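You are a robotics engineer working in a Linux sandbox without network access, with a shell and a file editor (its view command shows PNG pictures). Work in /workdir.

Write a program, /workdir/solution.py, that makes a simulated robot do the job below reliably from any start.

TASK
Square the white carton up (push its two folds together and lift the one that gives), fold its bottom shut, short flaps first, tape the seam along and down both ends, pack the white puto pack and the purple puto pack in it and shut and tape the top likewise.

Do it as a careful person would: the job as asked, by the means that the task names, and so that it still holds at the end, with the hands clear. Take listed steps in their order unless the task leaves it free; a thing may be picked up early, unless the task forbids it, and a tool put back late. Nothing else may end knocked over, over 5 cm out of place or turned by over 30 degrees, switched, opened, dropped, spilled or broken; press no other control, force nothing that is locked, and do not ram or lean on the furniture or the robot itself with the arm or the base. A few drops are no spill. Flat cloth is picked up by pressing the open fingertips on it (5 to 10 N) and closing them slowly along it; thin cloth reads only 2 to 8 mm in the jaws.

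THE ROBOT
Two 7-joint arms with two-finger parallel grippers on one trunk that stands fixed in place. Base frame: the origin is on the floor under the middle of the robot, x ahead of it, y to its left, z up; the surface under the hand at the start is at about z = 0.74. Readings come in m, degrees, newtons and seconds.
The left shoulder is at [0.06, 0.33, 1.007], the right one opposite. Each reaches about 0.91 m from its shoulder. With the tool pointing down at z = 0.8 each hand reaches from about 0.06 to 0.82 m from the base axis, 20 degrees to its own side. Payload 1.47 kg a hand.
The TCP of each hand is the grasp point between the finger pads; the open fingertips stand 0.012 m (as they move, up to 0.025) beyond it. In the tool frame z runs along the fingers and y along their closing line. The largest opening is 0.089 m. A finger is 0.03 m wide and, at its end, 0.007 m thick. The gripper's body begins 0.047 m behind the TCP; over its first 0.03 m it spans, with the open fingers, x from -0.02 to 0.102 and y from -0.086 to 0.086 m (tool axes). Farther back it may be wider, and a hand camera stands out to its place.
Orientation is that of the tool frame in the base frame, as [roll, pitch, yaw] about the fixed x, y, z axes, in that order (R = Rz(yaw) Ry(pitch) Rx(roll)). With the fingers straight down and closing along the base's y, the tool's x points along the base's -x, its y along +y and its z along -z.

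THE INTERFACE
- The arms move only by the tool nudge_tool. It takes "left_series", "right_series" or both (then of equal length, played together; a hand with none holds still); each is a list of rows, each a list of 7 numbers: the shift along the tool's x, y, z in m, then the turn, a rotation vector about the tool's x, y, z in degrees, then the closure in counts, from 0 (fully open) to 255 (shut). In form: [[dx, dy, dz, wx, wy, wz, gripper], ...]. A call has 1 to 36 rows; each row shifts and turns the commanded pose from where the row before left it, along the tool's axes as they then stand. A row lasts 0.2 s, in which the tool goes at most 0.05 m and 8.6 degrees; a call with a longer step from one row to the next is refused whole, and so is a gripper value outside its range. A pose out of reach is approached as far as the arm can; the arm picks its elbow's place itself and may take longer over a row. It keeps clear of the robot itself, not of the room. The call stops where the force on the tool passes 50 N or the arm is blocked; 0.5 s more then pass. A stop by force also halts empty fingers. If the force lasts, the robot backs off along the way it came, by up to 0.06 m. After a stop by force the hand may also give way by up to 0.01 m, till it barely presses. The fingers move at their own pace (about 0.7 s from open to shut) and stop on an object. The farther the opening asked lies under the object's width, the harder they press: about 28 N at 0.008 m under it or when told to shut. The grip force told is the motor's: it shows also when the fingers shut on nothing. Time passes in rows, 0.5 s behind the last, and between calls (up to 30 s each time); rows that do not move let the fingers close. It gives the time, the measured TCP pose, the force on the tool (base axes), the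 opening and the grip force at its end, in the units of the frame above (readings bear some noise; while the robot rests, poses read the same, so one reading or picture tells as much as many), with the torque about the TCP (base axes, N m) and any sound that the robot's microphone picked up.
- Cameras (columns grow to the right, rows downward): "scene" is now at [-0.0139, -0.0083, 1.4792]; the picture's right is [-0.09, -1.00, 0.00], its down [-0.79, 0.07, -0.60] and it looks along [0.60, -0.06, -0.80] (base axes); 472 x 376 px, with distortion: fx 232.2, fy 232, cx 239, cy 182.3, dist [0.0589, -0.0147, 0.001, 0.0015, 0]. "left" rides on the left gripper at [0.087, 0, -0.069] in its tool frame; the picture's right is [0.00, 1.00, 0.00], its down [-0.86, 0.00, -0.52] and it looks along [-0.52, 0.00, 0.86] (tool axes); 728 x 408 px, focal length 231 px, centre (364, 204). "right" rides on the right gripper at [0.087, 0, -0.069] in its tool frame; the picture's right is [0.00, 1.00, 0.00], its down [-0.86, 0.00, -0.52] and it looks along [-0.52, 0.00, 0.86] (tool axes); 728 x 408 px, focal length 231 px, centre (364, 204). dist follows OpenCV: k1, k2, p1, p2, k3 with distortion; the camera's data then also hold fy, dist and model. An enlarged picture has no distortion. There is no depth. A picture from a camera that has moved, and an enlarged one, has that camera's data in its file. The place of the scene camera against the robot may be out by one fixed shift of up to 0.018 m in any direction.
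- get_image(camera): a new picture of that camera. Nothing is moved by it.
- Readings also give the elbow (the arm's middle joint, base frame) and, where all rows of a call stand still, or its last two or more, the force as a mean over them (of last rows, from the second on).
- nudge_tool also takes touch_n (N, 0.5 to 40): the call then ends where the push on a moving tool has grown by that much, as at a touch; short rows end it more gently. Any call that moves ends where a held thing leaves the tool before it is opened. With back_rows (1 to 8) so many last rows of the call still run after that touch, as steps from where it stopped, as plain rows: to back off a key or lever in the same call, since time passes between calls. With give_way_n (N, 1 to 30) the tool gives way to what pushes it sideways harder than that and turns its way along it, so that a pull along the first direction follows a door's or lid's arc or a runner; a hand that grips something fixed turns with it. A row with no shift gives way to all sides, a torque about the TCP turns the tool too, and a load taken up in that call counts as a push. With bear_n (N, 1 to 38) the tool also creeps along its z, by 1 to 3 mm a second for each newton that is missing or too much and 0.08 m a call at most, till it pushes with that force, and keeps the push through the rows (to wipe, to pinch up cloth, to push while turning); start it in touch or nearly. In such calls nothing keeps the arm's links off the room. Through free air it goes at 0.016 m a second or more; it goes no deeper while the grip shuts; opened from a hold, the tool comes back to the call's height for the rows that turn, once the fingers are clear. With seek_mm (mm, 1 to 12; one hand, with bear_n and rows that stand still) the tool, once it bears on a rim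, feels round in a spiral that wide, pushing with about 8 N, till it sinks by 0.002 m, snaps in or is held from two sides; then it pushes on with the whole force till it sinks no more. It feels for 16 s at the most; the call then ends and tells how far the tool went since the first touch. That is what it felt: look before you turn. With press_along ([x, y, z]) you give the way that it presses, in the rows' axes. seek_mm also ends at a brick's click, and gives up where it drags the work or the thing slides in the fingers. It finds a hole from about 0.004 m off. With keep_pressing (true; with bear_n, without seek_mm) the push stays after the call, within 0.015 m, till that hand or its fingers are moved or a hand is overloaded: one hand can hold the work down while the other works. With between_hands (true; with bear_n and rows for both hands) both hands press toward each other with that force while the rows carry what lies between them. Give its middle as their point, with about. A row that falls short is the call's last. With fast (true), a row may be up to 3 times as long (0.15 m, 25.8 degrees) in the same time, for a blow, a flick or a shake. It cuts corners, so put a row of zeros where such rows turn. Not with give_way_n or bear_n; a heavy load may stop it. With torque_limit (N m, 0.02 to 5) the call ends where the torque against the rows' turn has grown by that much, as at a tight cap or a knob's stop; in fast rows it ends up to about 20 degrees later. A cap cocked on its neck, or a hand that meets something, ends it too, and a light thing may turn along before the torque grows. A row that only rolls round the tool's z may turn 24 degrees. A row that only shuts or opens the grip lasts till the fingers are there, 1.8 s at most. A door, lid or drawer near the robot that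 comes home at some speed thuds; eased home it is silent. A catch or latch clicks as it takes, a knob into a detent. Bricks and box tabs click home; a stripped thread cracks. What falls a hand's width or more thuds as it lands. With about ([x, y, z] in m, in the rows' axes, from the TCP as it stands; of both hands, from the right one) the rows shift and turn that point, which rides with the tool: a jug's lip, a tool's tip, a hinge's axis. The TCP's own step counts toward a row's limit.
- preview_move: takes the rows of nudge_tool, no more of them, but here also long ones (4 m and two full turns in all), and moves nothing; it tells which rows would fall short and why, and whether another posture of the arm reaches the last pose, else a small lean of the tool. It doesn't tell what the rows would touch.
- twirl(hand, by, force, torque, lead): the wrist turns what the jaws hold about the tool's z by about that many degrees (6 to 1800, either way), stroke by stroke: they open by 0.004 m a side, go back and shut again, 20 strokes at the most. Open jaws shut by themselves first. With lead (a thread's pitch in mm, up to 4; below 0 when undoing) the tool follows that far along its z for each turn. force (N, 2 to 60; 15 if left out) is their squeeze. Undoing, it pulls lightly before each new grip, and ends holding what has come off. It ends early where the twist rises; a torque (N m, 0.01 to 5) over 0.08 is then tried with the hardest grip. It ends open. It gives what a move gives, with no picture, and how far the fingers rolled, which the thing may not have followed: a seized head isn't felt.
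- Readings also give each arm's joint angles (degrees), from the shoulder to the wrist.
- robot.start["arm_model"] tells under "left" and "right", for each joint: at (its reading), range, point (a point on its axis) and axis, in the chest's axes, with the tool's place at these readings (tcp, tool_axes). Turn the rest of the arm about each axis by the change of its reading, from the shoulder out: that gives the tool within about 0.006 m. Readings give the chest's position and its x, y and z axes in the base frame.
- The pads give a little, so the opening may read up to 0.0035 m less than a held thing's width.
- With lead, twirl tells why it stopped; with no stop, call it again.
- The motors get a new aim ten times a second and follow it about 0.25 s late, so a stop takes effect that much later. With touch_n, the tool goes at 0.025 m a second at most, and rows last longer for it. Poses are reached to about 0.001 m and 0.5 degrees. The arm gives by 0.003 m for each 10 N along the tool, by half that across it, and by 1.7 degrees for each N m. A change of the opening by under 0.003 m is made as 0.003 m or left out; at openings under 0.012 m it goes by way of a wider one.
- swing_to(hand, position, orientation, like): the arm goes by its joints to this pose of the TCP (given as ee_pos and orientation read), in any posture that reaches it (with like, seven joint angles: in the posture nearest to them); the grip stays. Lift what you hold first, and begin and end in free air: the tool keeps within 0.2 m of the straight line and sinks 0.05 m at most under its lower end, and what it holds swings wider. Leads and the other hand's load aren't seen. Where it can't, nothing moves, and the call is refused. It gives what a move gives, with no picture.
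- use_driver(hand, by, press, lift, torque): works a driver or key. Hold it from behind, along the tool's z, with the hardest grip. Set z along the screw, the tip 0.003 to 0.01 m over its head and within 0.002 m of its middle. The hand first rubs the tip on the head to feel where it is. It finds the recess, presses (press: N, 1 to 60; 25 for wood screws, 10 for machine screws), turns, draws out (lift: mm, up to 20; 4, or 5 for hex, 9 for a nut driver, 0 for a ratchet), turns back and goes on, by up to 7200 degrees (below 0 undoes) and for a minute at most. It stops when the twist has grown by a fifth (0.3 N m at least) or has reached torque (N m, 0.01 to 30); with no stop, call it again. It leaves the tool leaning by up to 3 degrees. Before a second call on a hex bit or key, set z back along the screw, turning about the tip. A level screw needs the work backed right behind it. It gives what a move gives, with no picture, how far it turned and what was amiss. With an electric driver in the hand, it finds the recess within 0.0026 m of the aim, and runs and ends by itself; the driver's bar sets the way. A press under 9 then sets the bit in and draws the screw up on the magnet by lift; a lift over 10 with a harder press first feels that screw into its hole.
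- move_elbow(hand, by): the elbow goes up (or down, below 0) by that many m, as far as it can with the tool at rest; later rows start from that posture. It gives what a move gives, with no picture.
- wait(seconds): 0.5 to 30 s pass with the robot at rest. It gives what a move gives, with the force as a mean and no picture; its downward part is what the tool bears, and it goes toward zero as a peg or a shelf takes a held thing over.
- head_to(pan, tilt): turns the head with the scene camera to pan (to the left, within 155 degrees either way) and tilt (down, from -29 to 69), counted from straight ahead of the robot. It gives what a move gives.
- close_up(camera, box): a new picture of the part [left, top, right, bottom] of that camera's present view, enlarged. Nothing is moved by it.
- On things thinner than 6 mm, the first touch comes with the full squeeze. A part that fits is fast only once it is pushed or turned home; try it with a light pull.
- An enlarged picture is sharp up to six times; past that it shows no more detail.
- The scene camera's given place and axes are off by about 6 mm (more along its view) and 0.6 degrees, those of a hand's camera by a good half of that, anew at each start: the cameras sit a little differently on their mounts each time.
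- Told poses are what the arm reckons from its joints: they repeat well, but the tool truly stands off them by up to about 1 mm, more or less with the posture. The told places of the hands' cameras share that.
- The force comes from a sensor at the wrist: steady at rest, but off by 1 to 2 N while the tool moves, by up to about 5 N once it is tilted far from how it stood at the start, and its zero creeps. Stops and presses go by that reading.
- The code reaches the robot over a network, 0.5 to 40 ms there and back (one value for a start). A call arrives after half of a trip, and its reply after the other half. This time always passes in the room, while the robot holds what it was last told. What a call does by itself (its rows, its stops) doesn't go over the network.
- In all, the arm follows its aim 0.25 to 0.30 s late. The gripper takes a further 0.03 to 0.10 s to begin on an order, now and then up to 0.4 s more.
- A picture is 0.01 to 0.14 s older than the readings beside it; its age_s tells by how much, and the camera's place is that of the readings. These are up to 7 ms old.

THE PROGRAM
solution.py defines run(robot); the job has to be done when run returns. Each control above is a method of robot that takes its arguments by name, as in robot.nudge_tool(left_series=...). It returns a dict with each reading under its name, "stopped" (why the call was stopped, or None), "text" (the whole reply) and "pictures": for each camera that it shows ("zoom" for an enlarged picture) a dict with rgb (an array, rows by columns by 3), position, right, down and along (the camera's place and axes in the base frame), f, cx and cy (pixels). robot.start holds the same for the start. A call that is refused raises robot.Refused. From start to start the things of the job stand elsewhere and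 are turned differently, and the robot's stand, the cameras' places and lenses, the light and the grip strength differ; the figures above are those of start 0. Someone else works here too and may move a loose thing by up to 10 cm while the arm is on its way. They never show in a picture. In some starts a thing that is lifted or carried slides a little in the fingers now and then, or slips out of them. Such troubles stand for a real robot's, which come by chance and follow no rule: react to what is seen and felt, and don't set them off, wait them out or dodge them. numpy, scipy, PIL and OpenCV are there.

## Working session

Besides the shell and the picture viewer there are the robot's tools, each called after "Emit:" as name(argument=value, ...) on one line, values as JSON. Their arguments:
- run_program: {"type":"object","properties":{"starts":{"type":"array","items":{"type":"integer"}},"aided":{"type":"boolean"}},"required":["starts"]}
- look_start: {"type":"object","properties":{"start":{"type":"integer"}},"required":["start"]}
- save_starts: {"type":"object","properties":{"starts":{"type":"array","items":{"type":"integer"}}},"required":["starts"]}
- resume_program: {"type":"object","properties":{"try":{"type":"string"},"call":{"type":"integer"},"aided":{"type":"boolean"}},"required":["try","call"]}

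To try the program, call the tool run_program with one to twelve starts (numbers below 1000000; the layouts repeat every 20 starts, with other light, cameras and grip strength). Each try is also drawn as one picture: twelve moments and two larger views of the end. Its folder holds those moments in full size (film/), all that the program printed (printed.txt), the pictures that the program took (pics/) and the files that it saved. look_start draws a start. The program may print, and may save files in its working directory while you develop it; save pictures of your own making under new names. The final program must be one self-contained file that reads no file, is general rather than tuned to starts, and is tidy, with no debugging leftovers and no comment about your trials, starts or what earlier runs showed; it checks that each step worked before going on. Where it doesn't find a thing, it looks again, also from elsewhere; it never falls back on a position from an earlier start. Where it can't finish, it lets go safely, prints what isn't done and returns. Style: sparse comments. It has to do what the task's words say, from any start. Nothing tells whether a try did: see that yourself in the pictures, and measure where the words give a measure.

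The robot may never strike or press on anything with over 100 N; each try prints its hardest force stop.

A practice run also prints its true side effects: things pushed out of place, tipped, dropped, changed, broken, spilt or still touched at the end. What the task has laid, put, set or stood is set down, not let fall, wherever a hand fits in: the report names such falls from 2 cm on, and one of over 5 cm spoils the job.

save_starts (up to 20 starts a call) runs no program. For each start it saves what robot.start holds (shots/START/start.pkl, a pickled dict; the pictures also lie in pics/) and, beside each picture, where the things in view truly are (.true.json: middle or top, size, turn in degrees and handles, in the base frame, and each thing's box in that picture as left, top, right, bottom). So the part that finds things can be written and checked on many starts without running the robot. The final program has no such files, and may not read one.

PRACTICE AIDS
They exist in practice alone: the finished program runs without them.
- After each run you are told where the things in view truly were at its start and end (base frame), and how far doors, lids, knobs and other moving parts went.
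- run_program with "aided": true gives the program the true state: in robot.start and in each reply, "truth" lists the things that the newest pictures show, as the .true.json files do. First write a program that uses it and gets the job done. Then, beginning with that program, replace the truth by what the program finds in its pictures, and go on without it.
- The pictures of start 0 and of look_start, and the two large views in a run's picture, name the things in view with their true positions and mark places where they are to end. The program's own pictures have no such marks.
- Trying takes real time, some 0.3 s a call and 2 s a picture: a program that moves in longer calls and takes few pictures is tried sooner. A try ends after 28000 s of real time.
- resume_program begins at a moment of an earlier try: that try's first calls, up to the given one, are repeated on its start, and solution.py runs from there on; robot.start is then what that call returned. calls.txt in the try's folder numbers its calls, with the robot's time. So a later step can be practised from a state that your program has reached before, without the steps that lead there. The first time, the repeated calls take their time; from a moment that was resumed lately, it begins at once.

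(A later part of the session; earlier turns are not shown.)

```bash
cd /workdir && sed -n 420,680p dev/src/c_job.py
```

```text
            hang = [(vec(*butt[:2], high), axes(0, 0)), *[(above, axes(s, -30)) for s in np.linspace(0, 1, 7)],
                    (vec(*landing[:2], high), axes(1, tilt)), (landing, axes(1, tilt))]
            return [(butt + 0.25 * Z, axes(0, 0), 130), (butt, axes(0, 0)), *hang, lay(45), lay(84)], lay

        spin = wrap(place.yaw + 180 * over - gun.yaw)
        poses, lay = hands.easiest(h, [path(s, side) for side in (0, 180) for s in (spin, spin - np.copysign(360, spin))])
        hands.travel({h: poses})
        self.grip_gun(h, *poses[1])
        hands.go(h, *poses[2:-2], step=0.02, twist=5)
        if not hands.shift({h: -0.13 * Z}, touch=1.5, step=0.003):
            raise Trouble("the tape gun's nose finds no table")
        p = hands.aim[h][0]
        angle = np.degrees(np.arccos(min((p[2] - TABLE) / length, 0.97)))
        nose += p - lay(angle)[0] + (lay(angle)[0][2] - p[2]) * Z
        hands.go(h, *[lay(a) for a in np.linspace(angle, 80, 8)], step=0.012)
        hands.go(h, lay(84), touch=5, step=0.003)
        self.leave_gun(h, place)

    def free_spot(self, point):
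        """The nearest place, on the same side of the carton, where a hand has room to come down."""
        x, y, middle = np.clip(point[0], self.spot[0] - 0.2, self.spot[0] + 0.16), point[1], self.box.centre[1]
        if self.box.stance != "flat":
            y = min(y, middle - 0.21) if y < middle else max(y, middle + 0.21)
        return vec(x, max(y, self.hands.wall + 0.1), point[2])

    def place_gun(self, goal, tolerance=0.025):
        """Brings the gun to lie there on its plate, from wherever and however it lies."""
        for _ in range(12):
            gun, h, place = self.find(GUN), "right", goal
            upright = gun.stance == "right way up"
            there = lambda: upright and gun.near(place, tolerance) and abs(wrap(gun.yaw - place.yaw)) < 12
            if there():
                return
            beyond = gun.centre[1] > self.box.centre[1]
            if beyond:
                # Left of the carton, the left hand first lays it within reach of the right one.
                h, place = "left", Place(vec(0.48, self.box.centre[1] + 0.25), 0)
                if there():
                    h, place = "right", goal
            slides = upright and abs(wrap(gun.yaw - place.yaw)) < 75 and beyond == (h == "left")
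            grip = gun.of_gun(HANDLE if slides else BUTT)
            way = self.free_spot(grip) - grip
            self.make_way(h, grip)
            if gun.stance == "on edge":
                across = heading(gun.yaw + 90)
                self.drag_gun(h, gun, np.copysign(0.08, across @ (place.centre - gun.centre)) * across)
            elif gun.score < 0.25:
                self.drag_gun(h, gun, 0.08 * unit(place.centre - gun.centre))
            elif np.linalg.norm(way) > 0.015:
                self.drag_gun(h, gun, unit(way) * min(np.linalg.norm(way) + 0.02, 0.12))
            elif slides:
                self.slide_gun(h, gun, place)
            else:
                self.upend_gun(h, gun, place)
        raise Trouble("the tape gun won't lie as it should")

    def take_gun(self):
        """Takes the gun and swings it, nose down, to the carton's right end."""
        hands, gun, self.hold = self.hands, self.places[GUN], (HANDLE, HELD)
        self.grip_gun("right", *self.on_gun(gun, *self.hold))
        axes, hub = self.eyes.held_gun(*hands.pose("right"))
        self.hub_error = hub - axes.T @ (ROLL - HANDLE)
        if np.linalg.norm(self.hub_error) > 0.025:
            self.leave_gun("right", gun)
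            raise Trouble("the tape gun's handle is gripped in the wrong place")
        hands.go("right", self.on_gun(gun, *self.hold, 0.09), self.raised, step=0.04)
        self.raised_posture = hands.joints("right")
        hands.adopt("right", TAPING_POSTURE, self.roller_at(-END - 0.06, 0.04, -2))
        if not self.regard_hold():
            raise Trouble("the tape gun has slid in the fingers")

    def regard_hold(self):
        """Measures how the gun now sits in the fingers; returns whether that is good enough to tape."""
        axes, hub = self.eyes.held_gun(*self.hands.pose("right"))
        self.hold = ROLL - axes @ (hub - self.hub_error), axes
        return np.linalg.norm(self.hold[0] - HANDLE) < 0.015 and np.linalg.norm(rotvec(axes @ HELD.T)) < np.radians(10)

    def put_gun(self):
        hands = self.hands
        if np.linalg.norm(rotvec(hands.aim["right"][1] @ HELD.T)) > 1.5:
            hands.go("right", self.roller_at(-END - 0.06, 0.04, -2), step=0.04)
            hands.swing("right", *self.raised, self.raised_posture)
        self.regard_hold()
        hands.go("right", *[self.on_gun(self.stand, *self.hold, up) for up in (0.09, 0.02)], step=0.04)
        hands.go("right", self.on_gun(self.stand, *self.hold, -0.003), touch=7, step=0.005)
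        self.leave_gun("right", self.stand)

    # ---- taping

    def roller_at(self, along, up, tilt):
        """The roller's middle over the seam; the handle tilts from upright towards the left."""
        box, (grip, axes) = self.box, self.hold
        G = frame(-box.far, -sin(tilt) * box.left - cos(tilt) * Z)
        return box.face + along * box.left + up * Z + self.bias - G @ (ROLLER - grip), G @ axes

    def pressing(self, along, up, tilt, facing, force):
        """The roller pressed on a point of the seam that faces so many degrees up from the left."""
        normal, limp = vec(cos(facing), sin(facing)), vec(cos(tilt - 9.5), -sin(tilt - 9.5))
        give = force * (0.0005 * normal + 0.0012 * limp * (limp @ normal))
        return self.roller_at(*(vec(along, up) + 0.012 * normal - give), tilt)

    def roll(self, *stops, step=0.006):
        """Rolls through the stops and sets the press right at the last."""
        hands, (*_, tilt, facing, force) = self.hands, stops[-1]
        normal = cos(facing) * self.box.left + sin(facing) * Z
        give = 0.0005 + 0.0012 * cos(facing + tilt - 9.5) ** 2
        for _ in range(8):
            hands.go("right", *[self.pressing(*stop) for stop in stops], step=step, twist=4)
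            lack = force - hands.force("right") @ normal
            if abs(lack) < 1.2:
                return
            self.bias, stops = self.bias - normal * np.clip(lack * give, -0.005, 0.005), stops[-1:]
        raise Trouble("the roller doesn't bear on the carton")

    def tape_first_end(self):
        """The left hand holds the long flaps shut while the tape goes up the right end and onto them."""
        hands, box = self.hands, self.box
        R = leaning(box.left, 11, box.left)
        hold = lambda z: by_tip(box.face + 0.03 * box.left + z * Z, R, 82, tip=0.021)
        self.bias = np.zeros(3)
        hands.adopt("right", TAKING_POSTURE, *[self.on_gun(self.places[GUN], HANDLE, HELD, up) for up in (0, 0.3)])
        self.approach({"left": [hold(0.12), hold(0)]})
        hands.go("left", hold(0.06))
        hands.go("left", hold(0), step=0.01)
        hands.bear("left", -Z, 13, 0.6)
        self.take_gun()
        hands.go("right", self.roller_at(-END - 0.04, -0.01, -2), self.roller_at(-END - 0.03, -TAIL, -2))
        hands.tare("right")
        self.roll((-END, -TAIL, -2, 180, WALL), step=0.004)
        self.roll((-END, -0.03, -2, 180, WALL))
        self.roll((-END, -0.008, -2, 180, WALL))
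        corner = [(-END + 0.001, 0, -2, facing, WALL) for facing in (180, 150, 120, 90)]
        self.roll(*corner, (-END + 0.009, 0, -2, 90, TOP), step=0.003)
        self.roll((-0.08, 0, -2, 90, TOP))
        self.roll((-0.055, 0, -2, 90, TOP))
        hands.shift({"left": 0.07 * Z + 0.03 * box.left})

    def tape_second_end(self):
        """Tapes along the seam and, with the left hand bracing the carton from behind, down the left end."""
        hands, box = self.hands, self.box
        out = heading(box.yaw + 55)
        R = leaning(out, 60, -out)
        hold = lambda z: by_tip(box.face + 0.045 * box.far + 0.035 * box.left + (z + 0.014) * Z, R, 255)
        aside = hold(0.07)[0] + 0.02 * box.far + 0.06 * box.left, R, 255
        ready = vec(aside[0][0], 0.18, 1.1), R, 255
        hands.go("left", (ready[0] - 0.05 * X, hands.aim["left"][1], 255))
        hands.adopt("left", BRACING_POSTURE, hold(0), aside, ready, elbow=Y - 0.2 * Z)
        for along, tilt in ((-0.025, 9), (0.005, 20), (0.035, 30), (0.065, 40), (0.095, 50)):
            self.roll((along, 0, tilt, 90, TOP), step=0.012)
        hands.go("left", aside, hold(0.03), hold(0.008))
        hands.tare("left")
        hands.bear("left", -Z, 13, 0.7)
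        self.roll((END - 0.003, 0, 50, 90, TOP))
        hands.go("right", self.roller_at(END + 0.018, 0.011, 50), step=0.005)
        # The wall's rim would jam the roller, so the tape is dabbed on past it.
        for up in (-0.003, -0.011, -0.02):
            hands.go("right", self.roller_at(END + 0.018, up, 50), step=0.005)
            self.roll((END, up, 50, 0, WALL), step=0.004)
            if up > -0.02:
                hands.go("right", self.roller_at(END + 0.018, up, 50), step=0.005)
        self.roll((END, -0.036, 50, 0, WALL))
        self.roll((END, -TAIL, 50, 0, WALL))
        # Raising the handle brings the blade onto the tape.
        for tilt, back in ((42, 0), (38, 0.002), (34, 0.005), (30, 0.008)):
            hands.go("right", self.pressing(END + back, -TAIL, tilt, 0, WALL), twist=3)
            if hands.heard("snap"):
                break
        self.intended = box.folded(SHUT)
        hands.go("right", self.roller_at(END + 0.035, -TAIL, 36), step=0.006)
        hands.go("left", hold(0.03), aside, ready)
        hands.go("right", self.roller_at(END + 0.04, 0.04, 32), self.roller_at(0, 0.04, 10))

    def tape(self):
        if not self.eyes.taped(self.box):
            self.place_gun(self.stand)
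            self.carry(self.box.stance, self.spot)
            self.tape_first_end()
            self.tape_second_end()
            self.put_gun()
            if not self.eyes.taped(self.look()):
                raise Trouble("the tape doesn't cover the seam and both ends")
        self.box = self.box.folded(SHUT)

    # ---- the whole of it

    def free_hand(self, h):
        """Lifts the hand clear, after putting down what it still holds."""
        hands = self.hands
        if abs(hands.gap(h) - (0.021 if hands.load[h] == GUN else 0.055)) > 0.005:
            hands.load[h] = None
        if hands.load[h] in PACKS:
            self.set_pack(self.places[hands.load[h]].centre)
        elif hands.load[h] and self.hold:
            self.bias = np.zeros(3)
            hands.shift({h: 0.003 * np.clip(hands.force(h), -8, 8)}, step=0.006)
            hands.shift({h: max(0, self.roller_at(0, 0.05, 0)[0][2] - hands.aim[h][0][2]) * Z}, step=0.015)
            self.put_gun()
        elif hands.load[h]:
            hands.shift({h: (TABLE + 0.03 - hands.aim[h][0][2]) * Z}, touch=8, step=0.005)
            self.leave_gun(h, self.places[GUN])
        elif hands.aim[h][0][2] < TABLE + 0.32:
            hands.shift({h: -0.03 * hands.aim[h][1][:, 2]}, step=0.01)
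            hands.shift({h: max(0, TABLE + 0.33 - hands.aim[h][0][2]) * Z})

    def back_off(self):
        for h in HANDS * 2:
            try:
                self.free_hand(h)
            except Trouble as why:
                print(f"backing off: {why}")
        self.hold = self.hold if self.hands.load["right"] else None

    def attempt(self, name, step, *how):
        for tries in range(1, 11):
            try:
                if tries > 1 and step != self.survey:
                    self.look()
                return step(*how)
            except Trouble as why:
                print(f"{name}: {why}")
                self.back_off()
        raise Trouble(f"gave up after {tries} tries")

    def steps(self):
        yield "find the things", self.survey
        yield "lay the tape gun ready", self.place_gun, self.stand
        for name, y in zip(sorted(PACKS, key=lambda n: -self.places[n].centre[1]), (0.48, 0.34)):
            yield f"set the {name} aside", self.park, name, y
        yield "square the carton", self.square
        yield "turn it bottom up", self.carry, "inverted", self.bench
        yield from self.shutting("bottom")
        yield "turn it on its side", self.carry, "lying", self.bench
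        yield "stand it upright", self.carry, "upright", self.bench
        for name, side in zip(PACKS, (1, -1)):
            yield f"pack the {name}", self.pack, name, side
        yield from self.shutting("top")
        yield "put the tape gun back", self.place_gun, self.home, 0.02

    def shutting(self, end):
        yield f"fold the short {end} flaps", self.fold_short
        yield f"fold the near {end} flap", self.fold_near
        yield f"fold the far {end} flap", self.fold_far
        yield f"tape the {end}", self.tape
        if end == "bottom":
            yield "lay the tape gun aside", self.place_gun, self.stand


def run(robot):
    job = Job(robot)
    for name, step, *how in job.steps():
        try:
            job.attempt(name, step, *how)
        except Trouble as why:
            print(f"Not done: {name} ({why}), nor the steps after it.")
            return
    print("The carton is squared, packed, shut and taped.")
```

```bash
cd /workdir && cat dev/src/b_see.py dev/src/b_eyes.py
```

```text
# ---- pictures

WOOD = vec(0.25, 0.24)                    # hues as (ln R/G, ln G/B)
HUES = np.array([(0.03, 0.06), (0.75, 0.09), (0.75, 0.09), (0.41, 0.62), (0.32, -0.5), (0.14, 0.5)])
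CARD, HUB, RED, AMBER, PURPLE, YELLOW, LIGHT, OTHER = range(8)


class View:
    """A camera's picture as maps: how much each pixel is of each hue, and how light."""

    def __init__(self, picture, shift=0):
        self.origin = vec(*picture["position"]) + shift
        self.axes = np.array([picture["right"], picture["down"], picture["along"]], float)
        self.lens = picture["f"], picture.get("fy", picture["f"]), picture["cx"], picture["cy"]
        self.distortion = picture.get("dist", (0, 0))[:2]
        log = np.log(cv2.GaussianBlur(np.float32(picture["rgb"]), (0, 0), 0.8) + 6)
        a, b = log[..., 0] - log[..., 1] - WOOD[0], log[..., 1] - log[..., 2] - WOOD[1]
        lit = np.clip(2 * (log.max(2) - 3), 0, 1)
        self.maps = [np.float32(lit * np.clip(np.minimum(a * u + b * v, 1) - abs(a * v - b * u), 0, 1))
                     for u, v in (HUES - WOOD) / ((HUES - WOOD) ** 2).sum(1, keepdims=True)] + [log[..., 1]]
        self.reddish = a - b > 0.2
        self.maps[YELLOW] = np.minimum(2 * cv2.GaussianBlur(self.maps[YELLOW], (0, 0), 2), 1)

    def read(self, layer, points, shifts=np.zeros((1, 3))):
        """The map at the points (columns) under each shift (rows); NaN outside the picture."""
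        x, y, z = np.float32(self.axes @ shifts.T)[:, :, None] + np.float32(self.axes @ (points - self.origin).T)[:, None]
        z = np.maximum(z, 0.01)
        x, y = x / z, y / z
        (fx, fy, cx, cy), (k1, k2) = self.lens, self.distortion
        r2 = np.minimum(x * x + y * y, 3)
        bulge = 1 + k1 * r2 + k2 * r2 * r2
        return cv2.remap(self.maps[layer], np.float32(cx + fx * bulge * x), np.float32(cy + fy * bulge * y),
                         cv2.INTER_LINEAR, borderValue=np.nan)

    def contrast(self, line):
        """How clearly an edge or a streak shows along a straight line of points."""
        away = line[0] - self.origin
        across = unit(np.cross(line[-1] - line[0], away)) * max(0.003, 1.2 * np.linalg.norm(away) / self.lens[0])
        light = self.read(LIGHT, line, np.outer((1, -1, 0), across))
        return abs(np.nan_to_num(np.tanh(6 * (light - np.roll(light, 1, 0)))).mean(1)).max()

    def hub(self, normal):
        """The middle of the gun's red hub if it faces that way, and by how much it is then out of round."""
        outlines = cv2.findContours(np.uint8(self.reddish), cv2.RETR_EXTERNAL, cv2.CHAIN_APPROX_NONE)[0]
        rim = max(outlines, key=lambda o: cv2.contourArea(o) ** 2 / len(o) ** 2, default=np.zeros((0, 1, 2)))[:, 0]
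        rim = rim[rim[:, 1] > 1]
        if len(rim) < 150:
            return None, np.inf
        rays = np.c_[(rim - self.lens[2:]) / self.lens[:2], np.ones(len(rim))] @ self.axes
        plane = frame(normal, self.axes[0])
        flat = (rays / -(rays @ normal)[:, None]) @ plane[:, :2]
        middle = np.linalg.lstsq(np.c_[2 * flat, np.ones(len(flat))], (flat ** 2).sum(1), rcond=None)[0][:2]
        radii = np.linalg.norm(flat - middle, axis=1)
        return self.origin + 0.038 / radii.mean() * plane @ vec(*middle, -1), radii.std() / radii.mean()


class Prism:
    """A convex outline (anticlockwise) drawn out from low to high, as a part of a thing's shape."""

    def __init__(self, hue, outline, low, high, axes=np.eye(3), origin=np.zeros(3)):
        foot, top = (origin + np.c_[outline, np.full(len(outline), z)] @ axes.T for z in (low, high))
        sides = np.cross(np.roll(foot, -1, 0) - foot, axes[:, 2])
        self.hue = hue
        self.normals = np.vstack([sides / np.linalg.norm(sides, axis=1, keepdims=True), -axes[:, 2], axes[:, 2]])
        self.bounds = (self.normals * np.vstack([foot, foot[0], top[0]])).sum(1)
        self.edges = np.vstack([foot, top, foot]), np.vstack([np.roll(foot, -1, 0), np.roll(top, -1, 0), top])

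    def cast(self, eye, rays):
        """How far along each ray it is met, and its normal there."""
        facing = rays @ self.normals.T + 1e-12
        reach = (self.bounds - self.normals @ eye) / facing
        entry = np.where(facing < 0, reach, 0)
        met = entry.max(1) < np.where(facing > 0, reach, np.inf).min(1)
        return np.where(met, entry.max(1), np.inf), self.normals[entry.argmax(1)]


def oblong(x0, x1, y0, y1):
    return np.array([(x0, y0), (x1, y0), (x1, y1), (x0, y1)])


def disc(x, y, radius, corners=16):
    return vec(x, y) + radius * np.array([heading(360 * i / corners)[:2] for i in range(corners)])


class Probes:
    """Pairs of points astride the edges of a shape as a camera sees it, with the hues that they should show."""

    def __init__(self, shape, eye, astride, spacing):
        starts, ends = (np.vstack([part.edges[i] for part in shape]) for i in (0, 1))
        counts = np.int32(np.cumsum(np.linalg.norm(ends - starts, axis=1)) / spacing)
        counts = np.diff(np.r_[0, counts])
        edge = np.repeat(np.arange(len(counts)), counts)
        points = starts[edge] + np.concatenate([(np.arange(n) + 0.5) / max(n, 1) for n in counts])[:, None] * (ends - starts)[edge]
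        across = np.cross((ends - starts)[edge], points - eye)
        across *= astride / np.linalg.norm(across, axis=1, keepdims=True)
        one = np.vstack([points + across, points - across])
        other = np.roll(one, len(points), 0)
        depths, normals = map(np.array, zip(*(part.cast(eye, one - eye) for part in shape)))
        first, depth = depths.argmin(0), depths.min(0)
        hue = np.where(depth < np.inf, np.array([part.hue for part in shape])[first], OTHER)
        normal = normals[first, np.arange(len(one))]
        border = hue != np.roll(hue, len(points))
        crease = ((normal * np.roll(normal, len(points), 0)).sum(1) < 0.9) | (np.roll(depth, len(points)) > depth + 0.04)
        self.borders = [(h, one[border & (hue == h)], other[border & (hue == h)]) for h in set(hue[border]) - {OTHER}]
        self.fills = [(h, one[~border & (hue == h)][::4]) for h in set(hue[~border]) - {OTHER}]
        marked = (border | crease) & (hue != OTHER)
        self.marks = one[marked], other[marked]

    def score(self, view, R, shifts, shading):
        """How well the picture shows them when turned by R and shifted, from 0 to about 1."""
        read = lambda layer, points: view.read(layer, points @ R.T, shifts)
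        if not self.borders:
            return 0.0
        fit = np.prod([np.maximum(np.nan_to_num(np.tanh(1.5 * (read(h, inner) - read(h, outer)))).mean(1), 0) + 0.01
                       for h, inner, outer in self.borders], 0) ** (1 / len(self.borders))
        if shading:
            steps = np.tanh(5 * abs(read(LIGHT, self.marks[0]) - read(LIGHT, self.marks[1])))
            fit = (1 - shading) * fit + shading * np.nan_to_num(steps).mean(1)
        if self.fills:
            fit = fit * np.nan_to_num(np.hstack([read(h, points) for h, points in self.fills]), nan=0.7).mean(1)
        return fit


def match(shape, views, at, yaw, reach, swivel, stance=np.eye(3), shading=0.0):
    """The best (score, place, yaw) of a shape that slides and swivels around the given ones."""
    ticks = np.linspace(-reach, reach, 2 * int(np.clip(reach / 0.01, 4, 15)) + 1)
    pitch = ticks[1] - ticks[0]
    shifts = at + np.array([(x, y, 0) for x in ticks for y in ticks])
    yaws = yaw + np.linspace(-swivel, swivel, 2 * int(np.clip(swivel / 6, 3, 30)) + 1)
    scores = np.zeros((len(yaws), len(shifts)))
    for view in views:
        astride = max(0.9 * pitch, 1.5 * np.linalg.norm(view.origin - at) / view.lens[0])
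        for i, angle in enumerate(yaws):
            R = turn(Z, angle) @ stance
            if i == 0 or swivel > 10:
                middle = R if swivel > 10 else turn(Z, yaw) @ stance
                probes = Probes(shape, middle.T @ (view.origin - at), astride, 3 * astride)
            scores[i] += probes.score(view, R, shifts, shading) / len(views)
    weights = np.maximum(scores - 0.9 * scores.max(), 0) ** 2
    i, j = np.unravel_index(scores.argmax(), scores.shape)
    weights *= (abs(np.arange(len(yaws)) - i) < 3)[:, None] & (np.linalg.norm(shifts - shifts[j], axis=1) < 2.5 * pitch)
    weights[i, j] += 1e-9
    return scores[i, j], weights.sum(0) @ shifts / weights.sum(), weights.sum(1) @ yaws / weights.sum()


def refine(shape, view, at, yaw, stance=np.eye(3)):
    fit = 0, at, yaw
    for reach, swivel, shading in ((0.028, 9, 0.1), (0.01, 4, 0.3), (0.004, 1.5, 0.5)):
        fit = match(shape, [view], *fit[1:], reach, swivel, stance, shading)
    return fit


# ---- the things

FORWARD = frame(-Z, X)                    # tool down, its camera on the far side
HELD = turn(Y, -46.5) @ FORWARD           # the tool on the gun, whose tail then bears on the palm
ROLLER = vec(0.1415, -0.0505, 0.030)      # in the gun's frame: x to the nose, z off its plate
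HANDLE, BUTT, ROLL = vec(-0.058, -0.017, 0.0294), vec(-0.128, -0.017, 0.03), vec(0.035, 0.011, 0.051)
OPEN, SHUT = (0, 0, 0, 0), (90, 90, 90, 90)


def gun_shape(plate):
    outline = np.array([(-0.041, -0.032), (0.144, -0.058), (0.148, -0.04), (0.06, 0.024), (-0.041, 0.024)])
    return [Prism(RED, oblong(-0.152, -0.026, -0.028, -0.006), 0.014, 0.044), Prism(plate, outline, 0, 0.003),
            Prism(AMBER, disc(*ROLL[:2], 0.055, 20), 0.005, 0.05), Prism(HUB, disc(*ROLL[:2], 0.038, 20), 0.004, 0.051)]


def pack_shape(hue):
    buns = (-0.072, -0.024, 0.024, 0.072)
    return ([Prism(CARD, oblong(-0.099, 0.099, -0.029, 0.029), 0, 0.015)]
            + [Prism(hue, disc(x, 0, 0.023, 10), 0.02, 0.024) for x in buns]
            + [Prism(YELLOW, disc(x, 0, 0.008, 6), 0.039, 0.04) for x in buns if hue == CARD])


# How each loose thing may lie: its shape, its axes and the height of its origin.
STANCES = {"white pack": {"right way up": (pack_shape(CARD), np.eye(3), 0)},
           "purple pack": {"right way up": (pack_shape(PURPLE), np.eye(3), 0)},
           "tape gun": {"right way up": (gun_shape(OTHER), np.eye(3), 0),
                        "over": (gun_shape(CARD), turn(X, 180), 0.056),
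                        "on edge": (gun_shape(OTHER), turn(Y, -22) @ turn(X, -90), 0.052)}}


class Place:
    """Where and how a loose thing lies."""

    def __init__(self, centre, yaw, stance="right way up", score=1.0, view=None):
        self.centre, self.yaw, self.stance = vec(centre[0], centre[1], TABLE), yaw, stance
        self.score, self.view = score, view

    def near(self, other, distance):
        return np.linalg.norm(self.centre - other.centre) < distance

    def of_gun(self, point):
        """Where a point of the gun's frame is, keeping its height."""
        lying = STANCES["tape gun"][self.stance][1] @ point
        return self.centre + turn(Z, self.yaw) @ vec(*lying[:2], point[2])


class Box(Place):
    """The carton, with the angles of its front flaps (near, right, far, left when on top) and back flaps."""

    HEIGHTS = {"flat": 0.004, "lying": 0.078, "inverted": 0.1255, "upright": 0.0515}

    def __init__(self, centre, yaw, stance, flaps=OPEN, back=0):
        super().__init__(centre, yaw, stance)
        self.flaps, self.back = flaps, back
        self.far, self.left = heading(yaw), heading(yaw + 90)
        self.height = self.HEIGHTS[stance]
        self.top = self.centre + (self.height + 0.05) * Z
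        self.face = self.top + 0.0015 * Z

    def at(self, centre, yaw):
        return Box(centre, yaw, self.stance, self.flaps, self.back)

    def folded(self, flaps):
        return Box(self.centre, self.yaw, self.stance, flaps, self.back)

    def shape(self):
        axis, across = (-X, Z) if self.stance in ("flat", "lying") else (Z, X)
        skew = 2 if self.stance == "flat" else 90
        rise, middle = 0.153 * (sin(skew) * across - cos(skew) * Y), self.height * Z
        corners = [middle + side * 0.1115 * Y + level * rise / 2 for side, level in ((1, -1), (-1, -1), (-1, 1), (1, 1))]
        panels = []
        for a, b, angle in zip(corners, np.roll(corners, -1, 0), self.flaps):
            along, half, centre = unit(b - a), np.linalg.norm(b - a) / 2, (a + b) / 2
            inward = np.cross(along, axis) * np.sign(np.cross(along, axis) @ (middle - a))
            hinge = (0.05 if half > 0.1 else 0.047) * axis
            for origin, way, length, width in (
                    (centre - 0.05 * axis, axis, 0.1, half),
                    (centre + hinge, cos(angle) * axis + sin(angle) * inward, 0.0755, half - 0.002),
                    (centre - hinge, sin(self.back) * inward - cos(self.back) * axis, 0.0755, half - 0.002)):
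                panels.append(Prism(CARD, oblong(0, length, -width, width), -0.0015, 0.0015,
                                    np.column_stack([way, along, np.cross(way, along)]), origin))
        return panels


class Eyes:
    """Finds the things in pictures and judges the work on the carton."""

    def __init__(self, robot):
        self.robot = robot
        self.scene_shift, self.bias = np.zeros(3), np.zeros(3)

    def view(self, camera):
        return View(self.robot.get_image(camera=camera)["pictures"][camera], self.scene_shift * (camera == "scene"))

    def thing(self, name, camera, around, wide=False):
        """The thing within 0.15 m of that point, or within twice that; None if it isn't seen."""
        view = self.view(camera)
        best = Place(around, 0, score=0)
        for offset in [(0, 0)] + wide * list(itertools.product((-0.14, 0.14), repeat=2)):
            for stance, (shape, axes, height) in STANCES[name].items():
                fit = match(shape, [view], around + vec(*offset, height), 0, 0.15, 180 if name == "tape gun" else 90, axes)
                fit = match(shape, [view], *fit[1:], 0.06, 10, axes)
                score, at, yaw = refine(shape, view, *fit[1:], axes)
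                if score > best.score:
                    best = Place(at, wrap(yaw), stance, score, view)
            if best.score > 0.42:
                break
        return best if best.score > 0.11 else None

    @staticmethod
    def table_end(gun):
        """How far the table goes to the right of the gun."""
        ys = gun.centre[1] - np.arange(0.08, 0.35, 0.004)
        line = np.array([(gun.centre[0], y, TABLE) for y in ys])
        grey = np.nan_to_num(gun.view.read(CARD, line, np.outer(np.linspace(0, 0.15, 9), X))).mean(0) > 0.3
        return ys[grey.argmax() if grey.any() else -1]

    def search(self, box):
        """Roughly where the carton is, looked for over the whole width of the table."""
        views = [self.view(camera) for camera in ("left", "right", "scene")]
        _, at, yaw = max((match(box.shape(), views, vec(0.47, y, TABLE), 0, 0.25, 90) for y in (-0.3, 0.1)), key=lambda fit: fit[0])
        return box.at(at, yaw)

    def carton(self, *guesses):
        """The guess that the carton is most like, at the place where it is seen; None if it isn't."""
        self.views = [self.view(camera) for camera in ("left", "right", "scene")]
        fits = []
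        for box in guesses:
            _, at, yaw = match(box.shape(), self.views, box.centre, box.yaw, 0.15, 36)
            scores, places, yaws = zip(*(refine(box.shape(), view, at, yaw) for view in self.views))
            fits.append((np.mean(scores) * np.exp(-np.linalg.norm(places[0] - places[1]) / 0.03), box, places, yaws))
        score, box, places, yaws = max(fits, key=lambda fit: fit[0])
        if score < 0.11:
            return None
        centre = (places[0] + places[1]) / 2 - self.bias
        for view, place in zip(self.views, places):
            view.origin += centre - place
        self.scene_shift = np.clip(self.scene_shift + centre - places[2], -0.035, 0.035)
        return box.at(centre, (yaws[0] + yaws[1]) / 2)

    def moved(self, box):
        views = [self.view(camera) for camera in ("left", "right", "scene")]
        score, at, _ = match(box.shape(), views, box.centre, box.yaw, 0.12, 18)
        return np.linalg.norm(at - box.centre) > 0.02 and score > 1.4 * match(box.shape(), views, box.centre, box.yaw, 0.01, 2)[0]

    def reversed(self, flat):
        """Whether the slots between the flat carton's upper flaps lie right of its middle."""
        line = flat.centre + 0.006 * Z + np.outer(np.r_[-0.12:-0.055:14j, 0.055:0.12:14j], flat.far)

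        def darkness(side):
            shifts = np.outer(0.035 * side + np.linspace(-0.012, 0.012, 25), flat.left)
            light = [np.nan_to_num(view.read(LIGHT, line, shifts)).mean(1) for view in self.views[:2]]
            return (np.median(light, 1) - np.min(light, 1)).sum()

        return darkness(-1) > 2 * darkness(1)

    def flap(self, box, out):
        """The angle at which the free edge of the flap on that side shows best."""
        half, width, low = (0.0765, 0.1, 0) if abs(out @ box.far) > 0.5 else (0.1115, 0.06, 0.003)
        hinge = box.top + half * out - low * Z + np.outer(np.linspace(-width, width, 20), np.cross(Z, out))
        return max(range(-20, 101, 5),
                   key=lambda a: sum(view.contrast(hinge + 0.0755 * (cos(a) * Z - sin(a) * out)) for view in self.views))

    def taped(self, box):
        """Whether tape covers the seam and runs down both ends."""
        astride = np.outer((-0.008, 0.008), box.far)
        for view, out in zip(self.views, (box.left, -box.left)):
            seam = box.face + np.outer(np.linspace(0, 0.1, 20), out)
            tail = box.face + 0.113 * out - np.outer(np.linspace(0.015, 0.035, 10), Z)
            if min((view.read(AMBER, line, astride) > 0.25).mean() for line in (seam, tail)) < 0.85:
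                return False
        return True

    def inside(self, name, box, side):
        """Whether the left camera sees the pack's buns along that wall of the carton."""
        line = box.centre + 0.04 * Z + np.outer(np.linspace(-0.09, 0.09, 46), box.left)
        shifts = np.outer(side * np.linspace(0.015, 0.06, 16), box.far)
        hue, least = (PURPLE, 0.3) if name == "purple pack" else (YELLOW, 0.05)
        return np.nan_to_num(self.view("left").read(hue, line, shifts)).mean(1).max() > least

    def held_gun(self, p, R):
        """The tool's axes in the frame of the gun that it holds, and the hub's place in the tool's frame."""
        view = self.view("right")
        axes = min((turn(Y, pitch) @ HELD for pitch in np.arange(-30, 30, 0.5)), key=lambda a: view.hub(R @ a[2])[1])
        hub, miss = view.hub(R @ axes[2])
        if miss > 0.03:
            raise Trouble("the tape gun isn't seen in the hand")
        return axes, R.T @ (hub - p)
```

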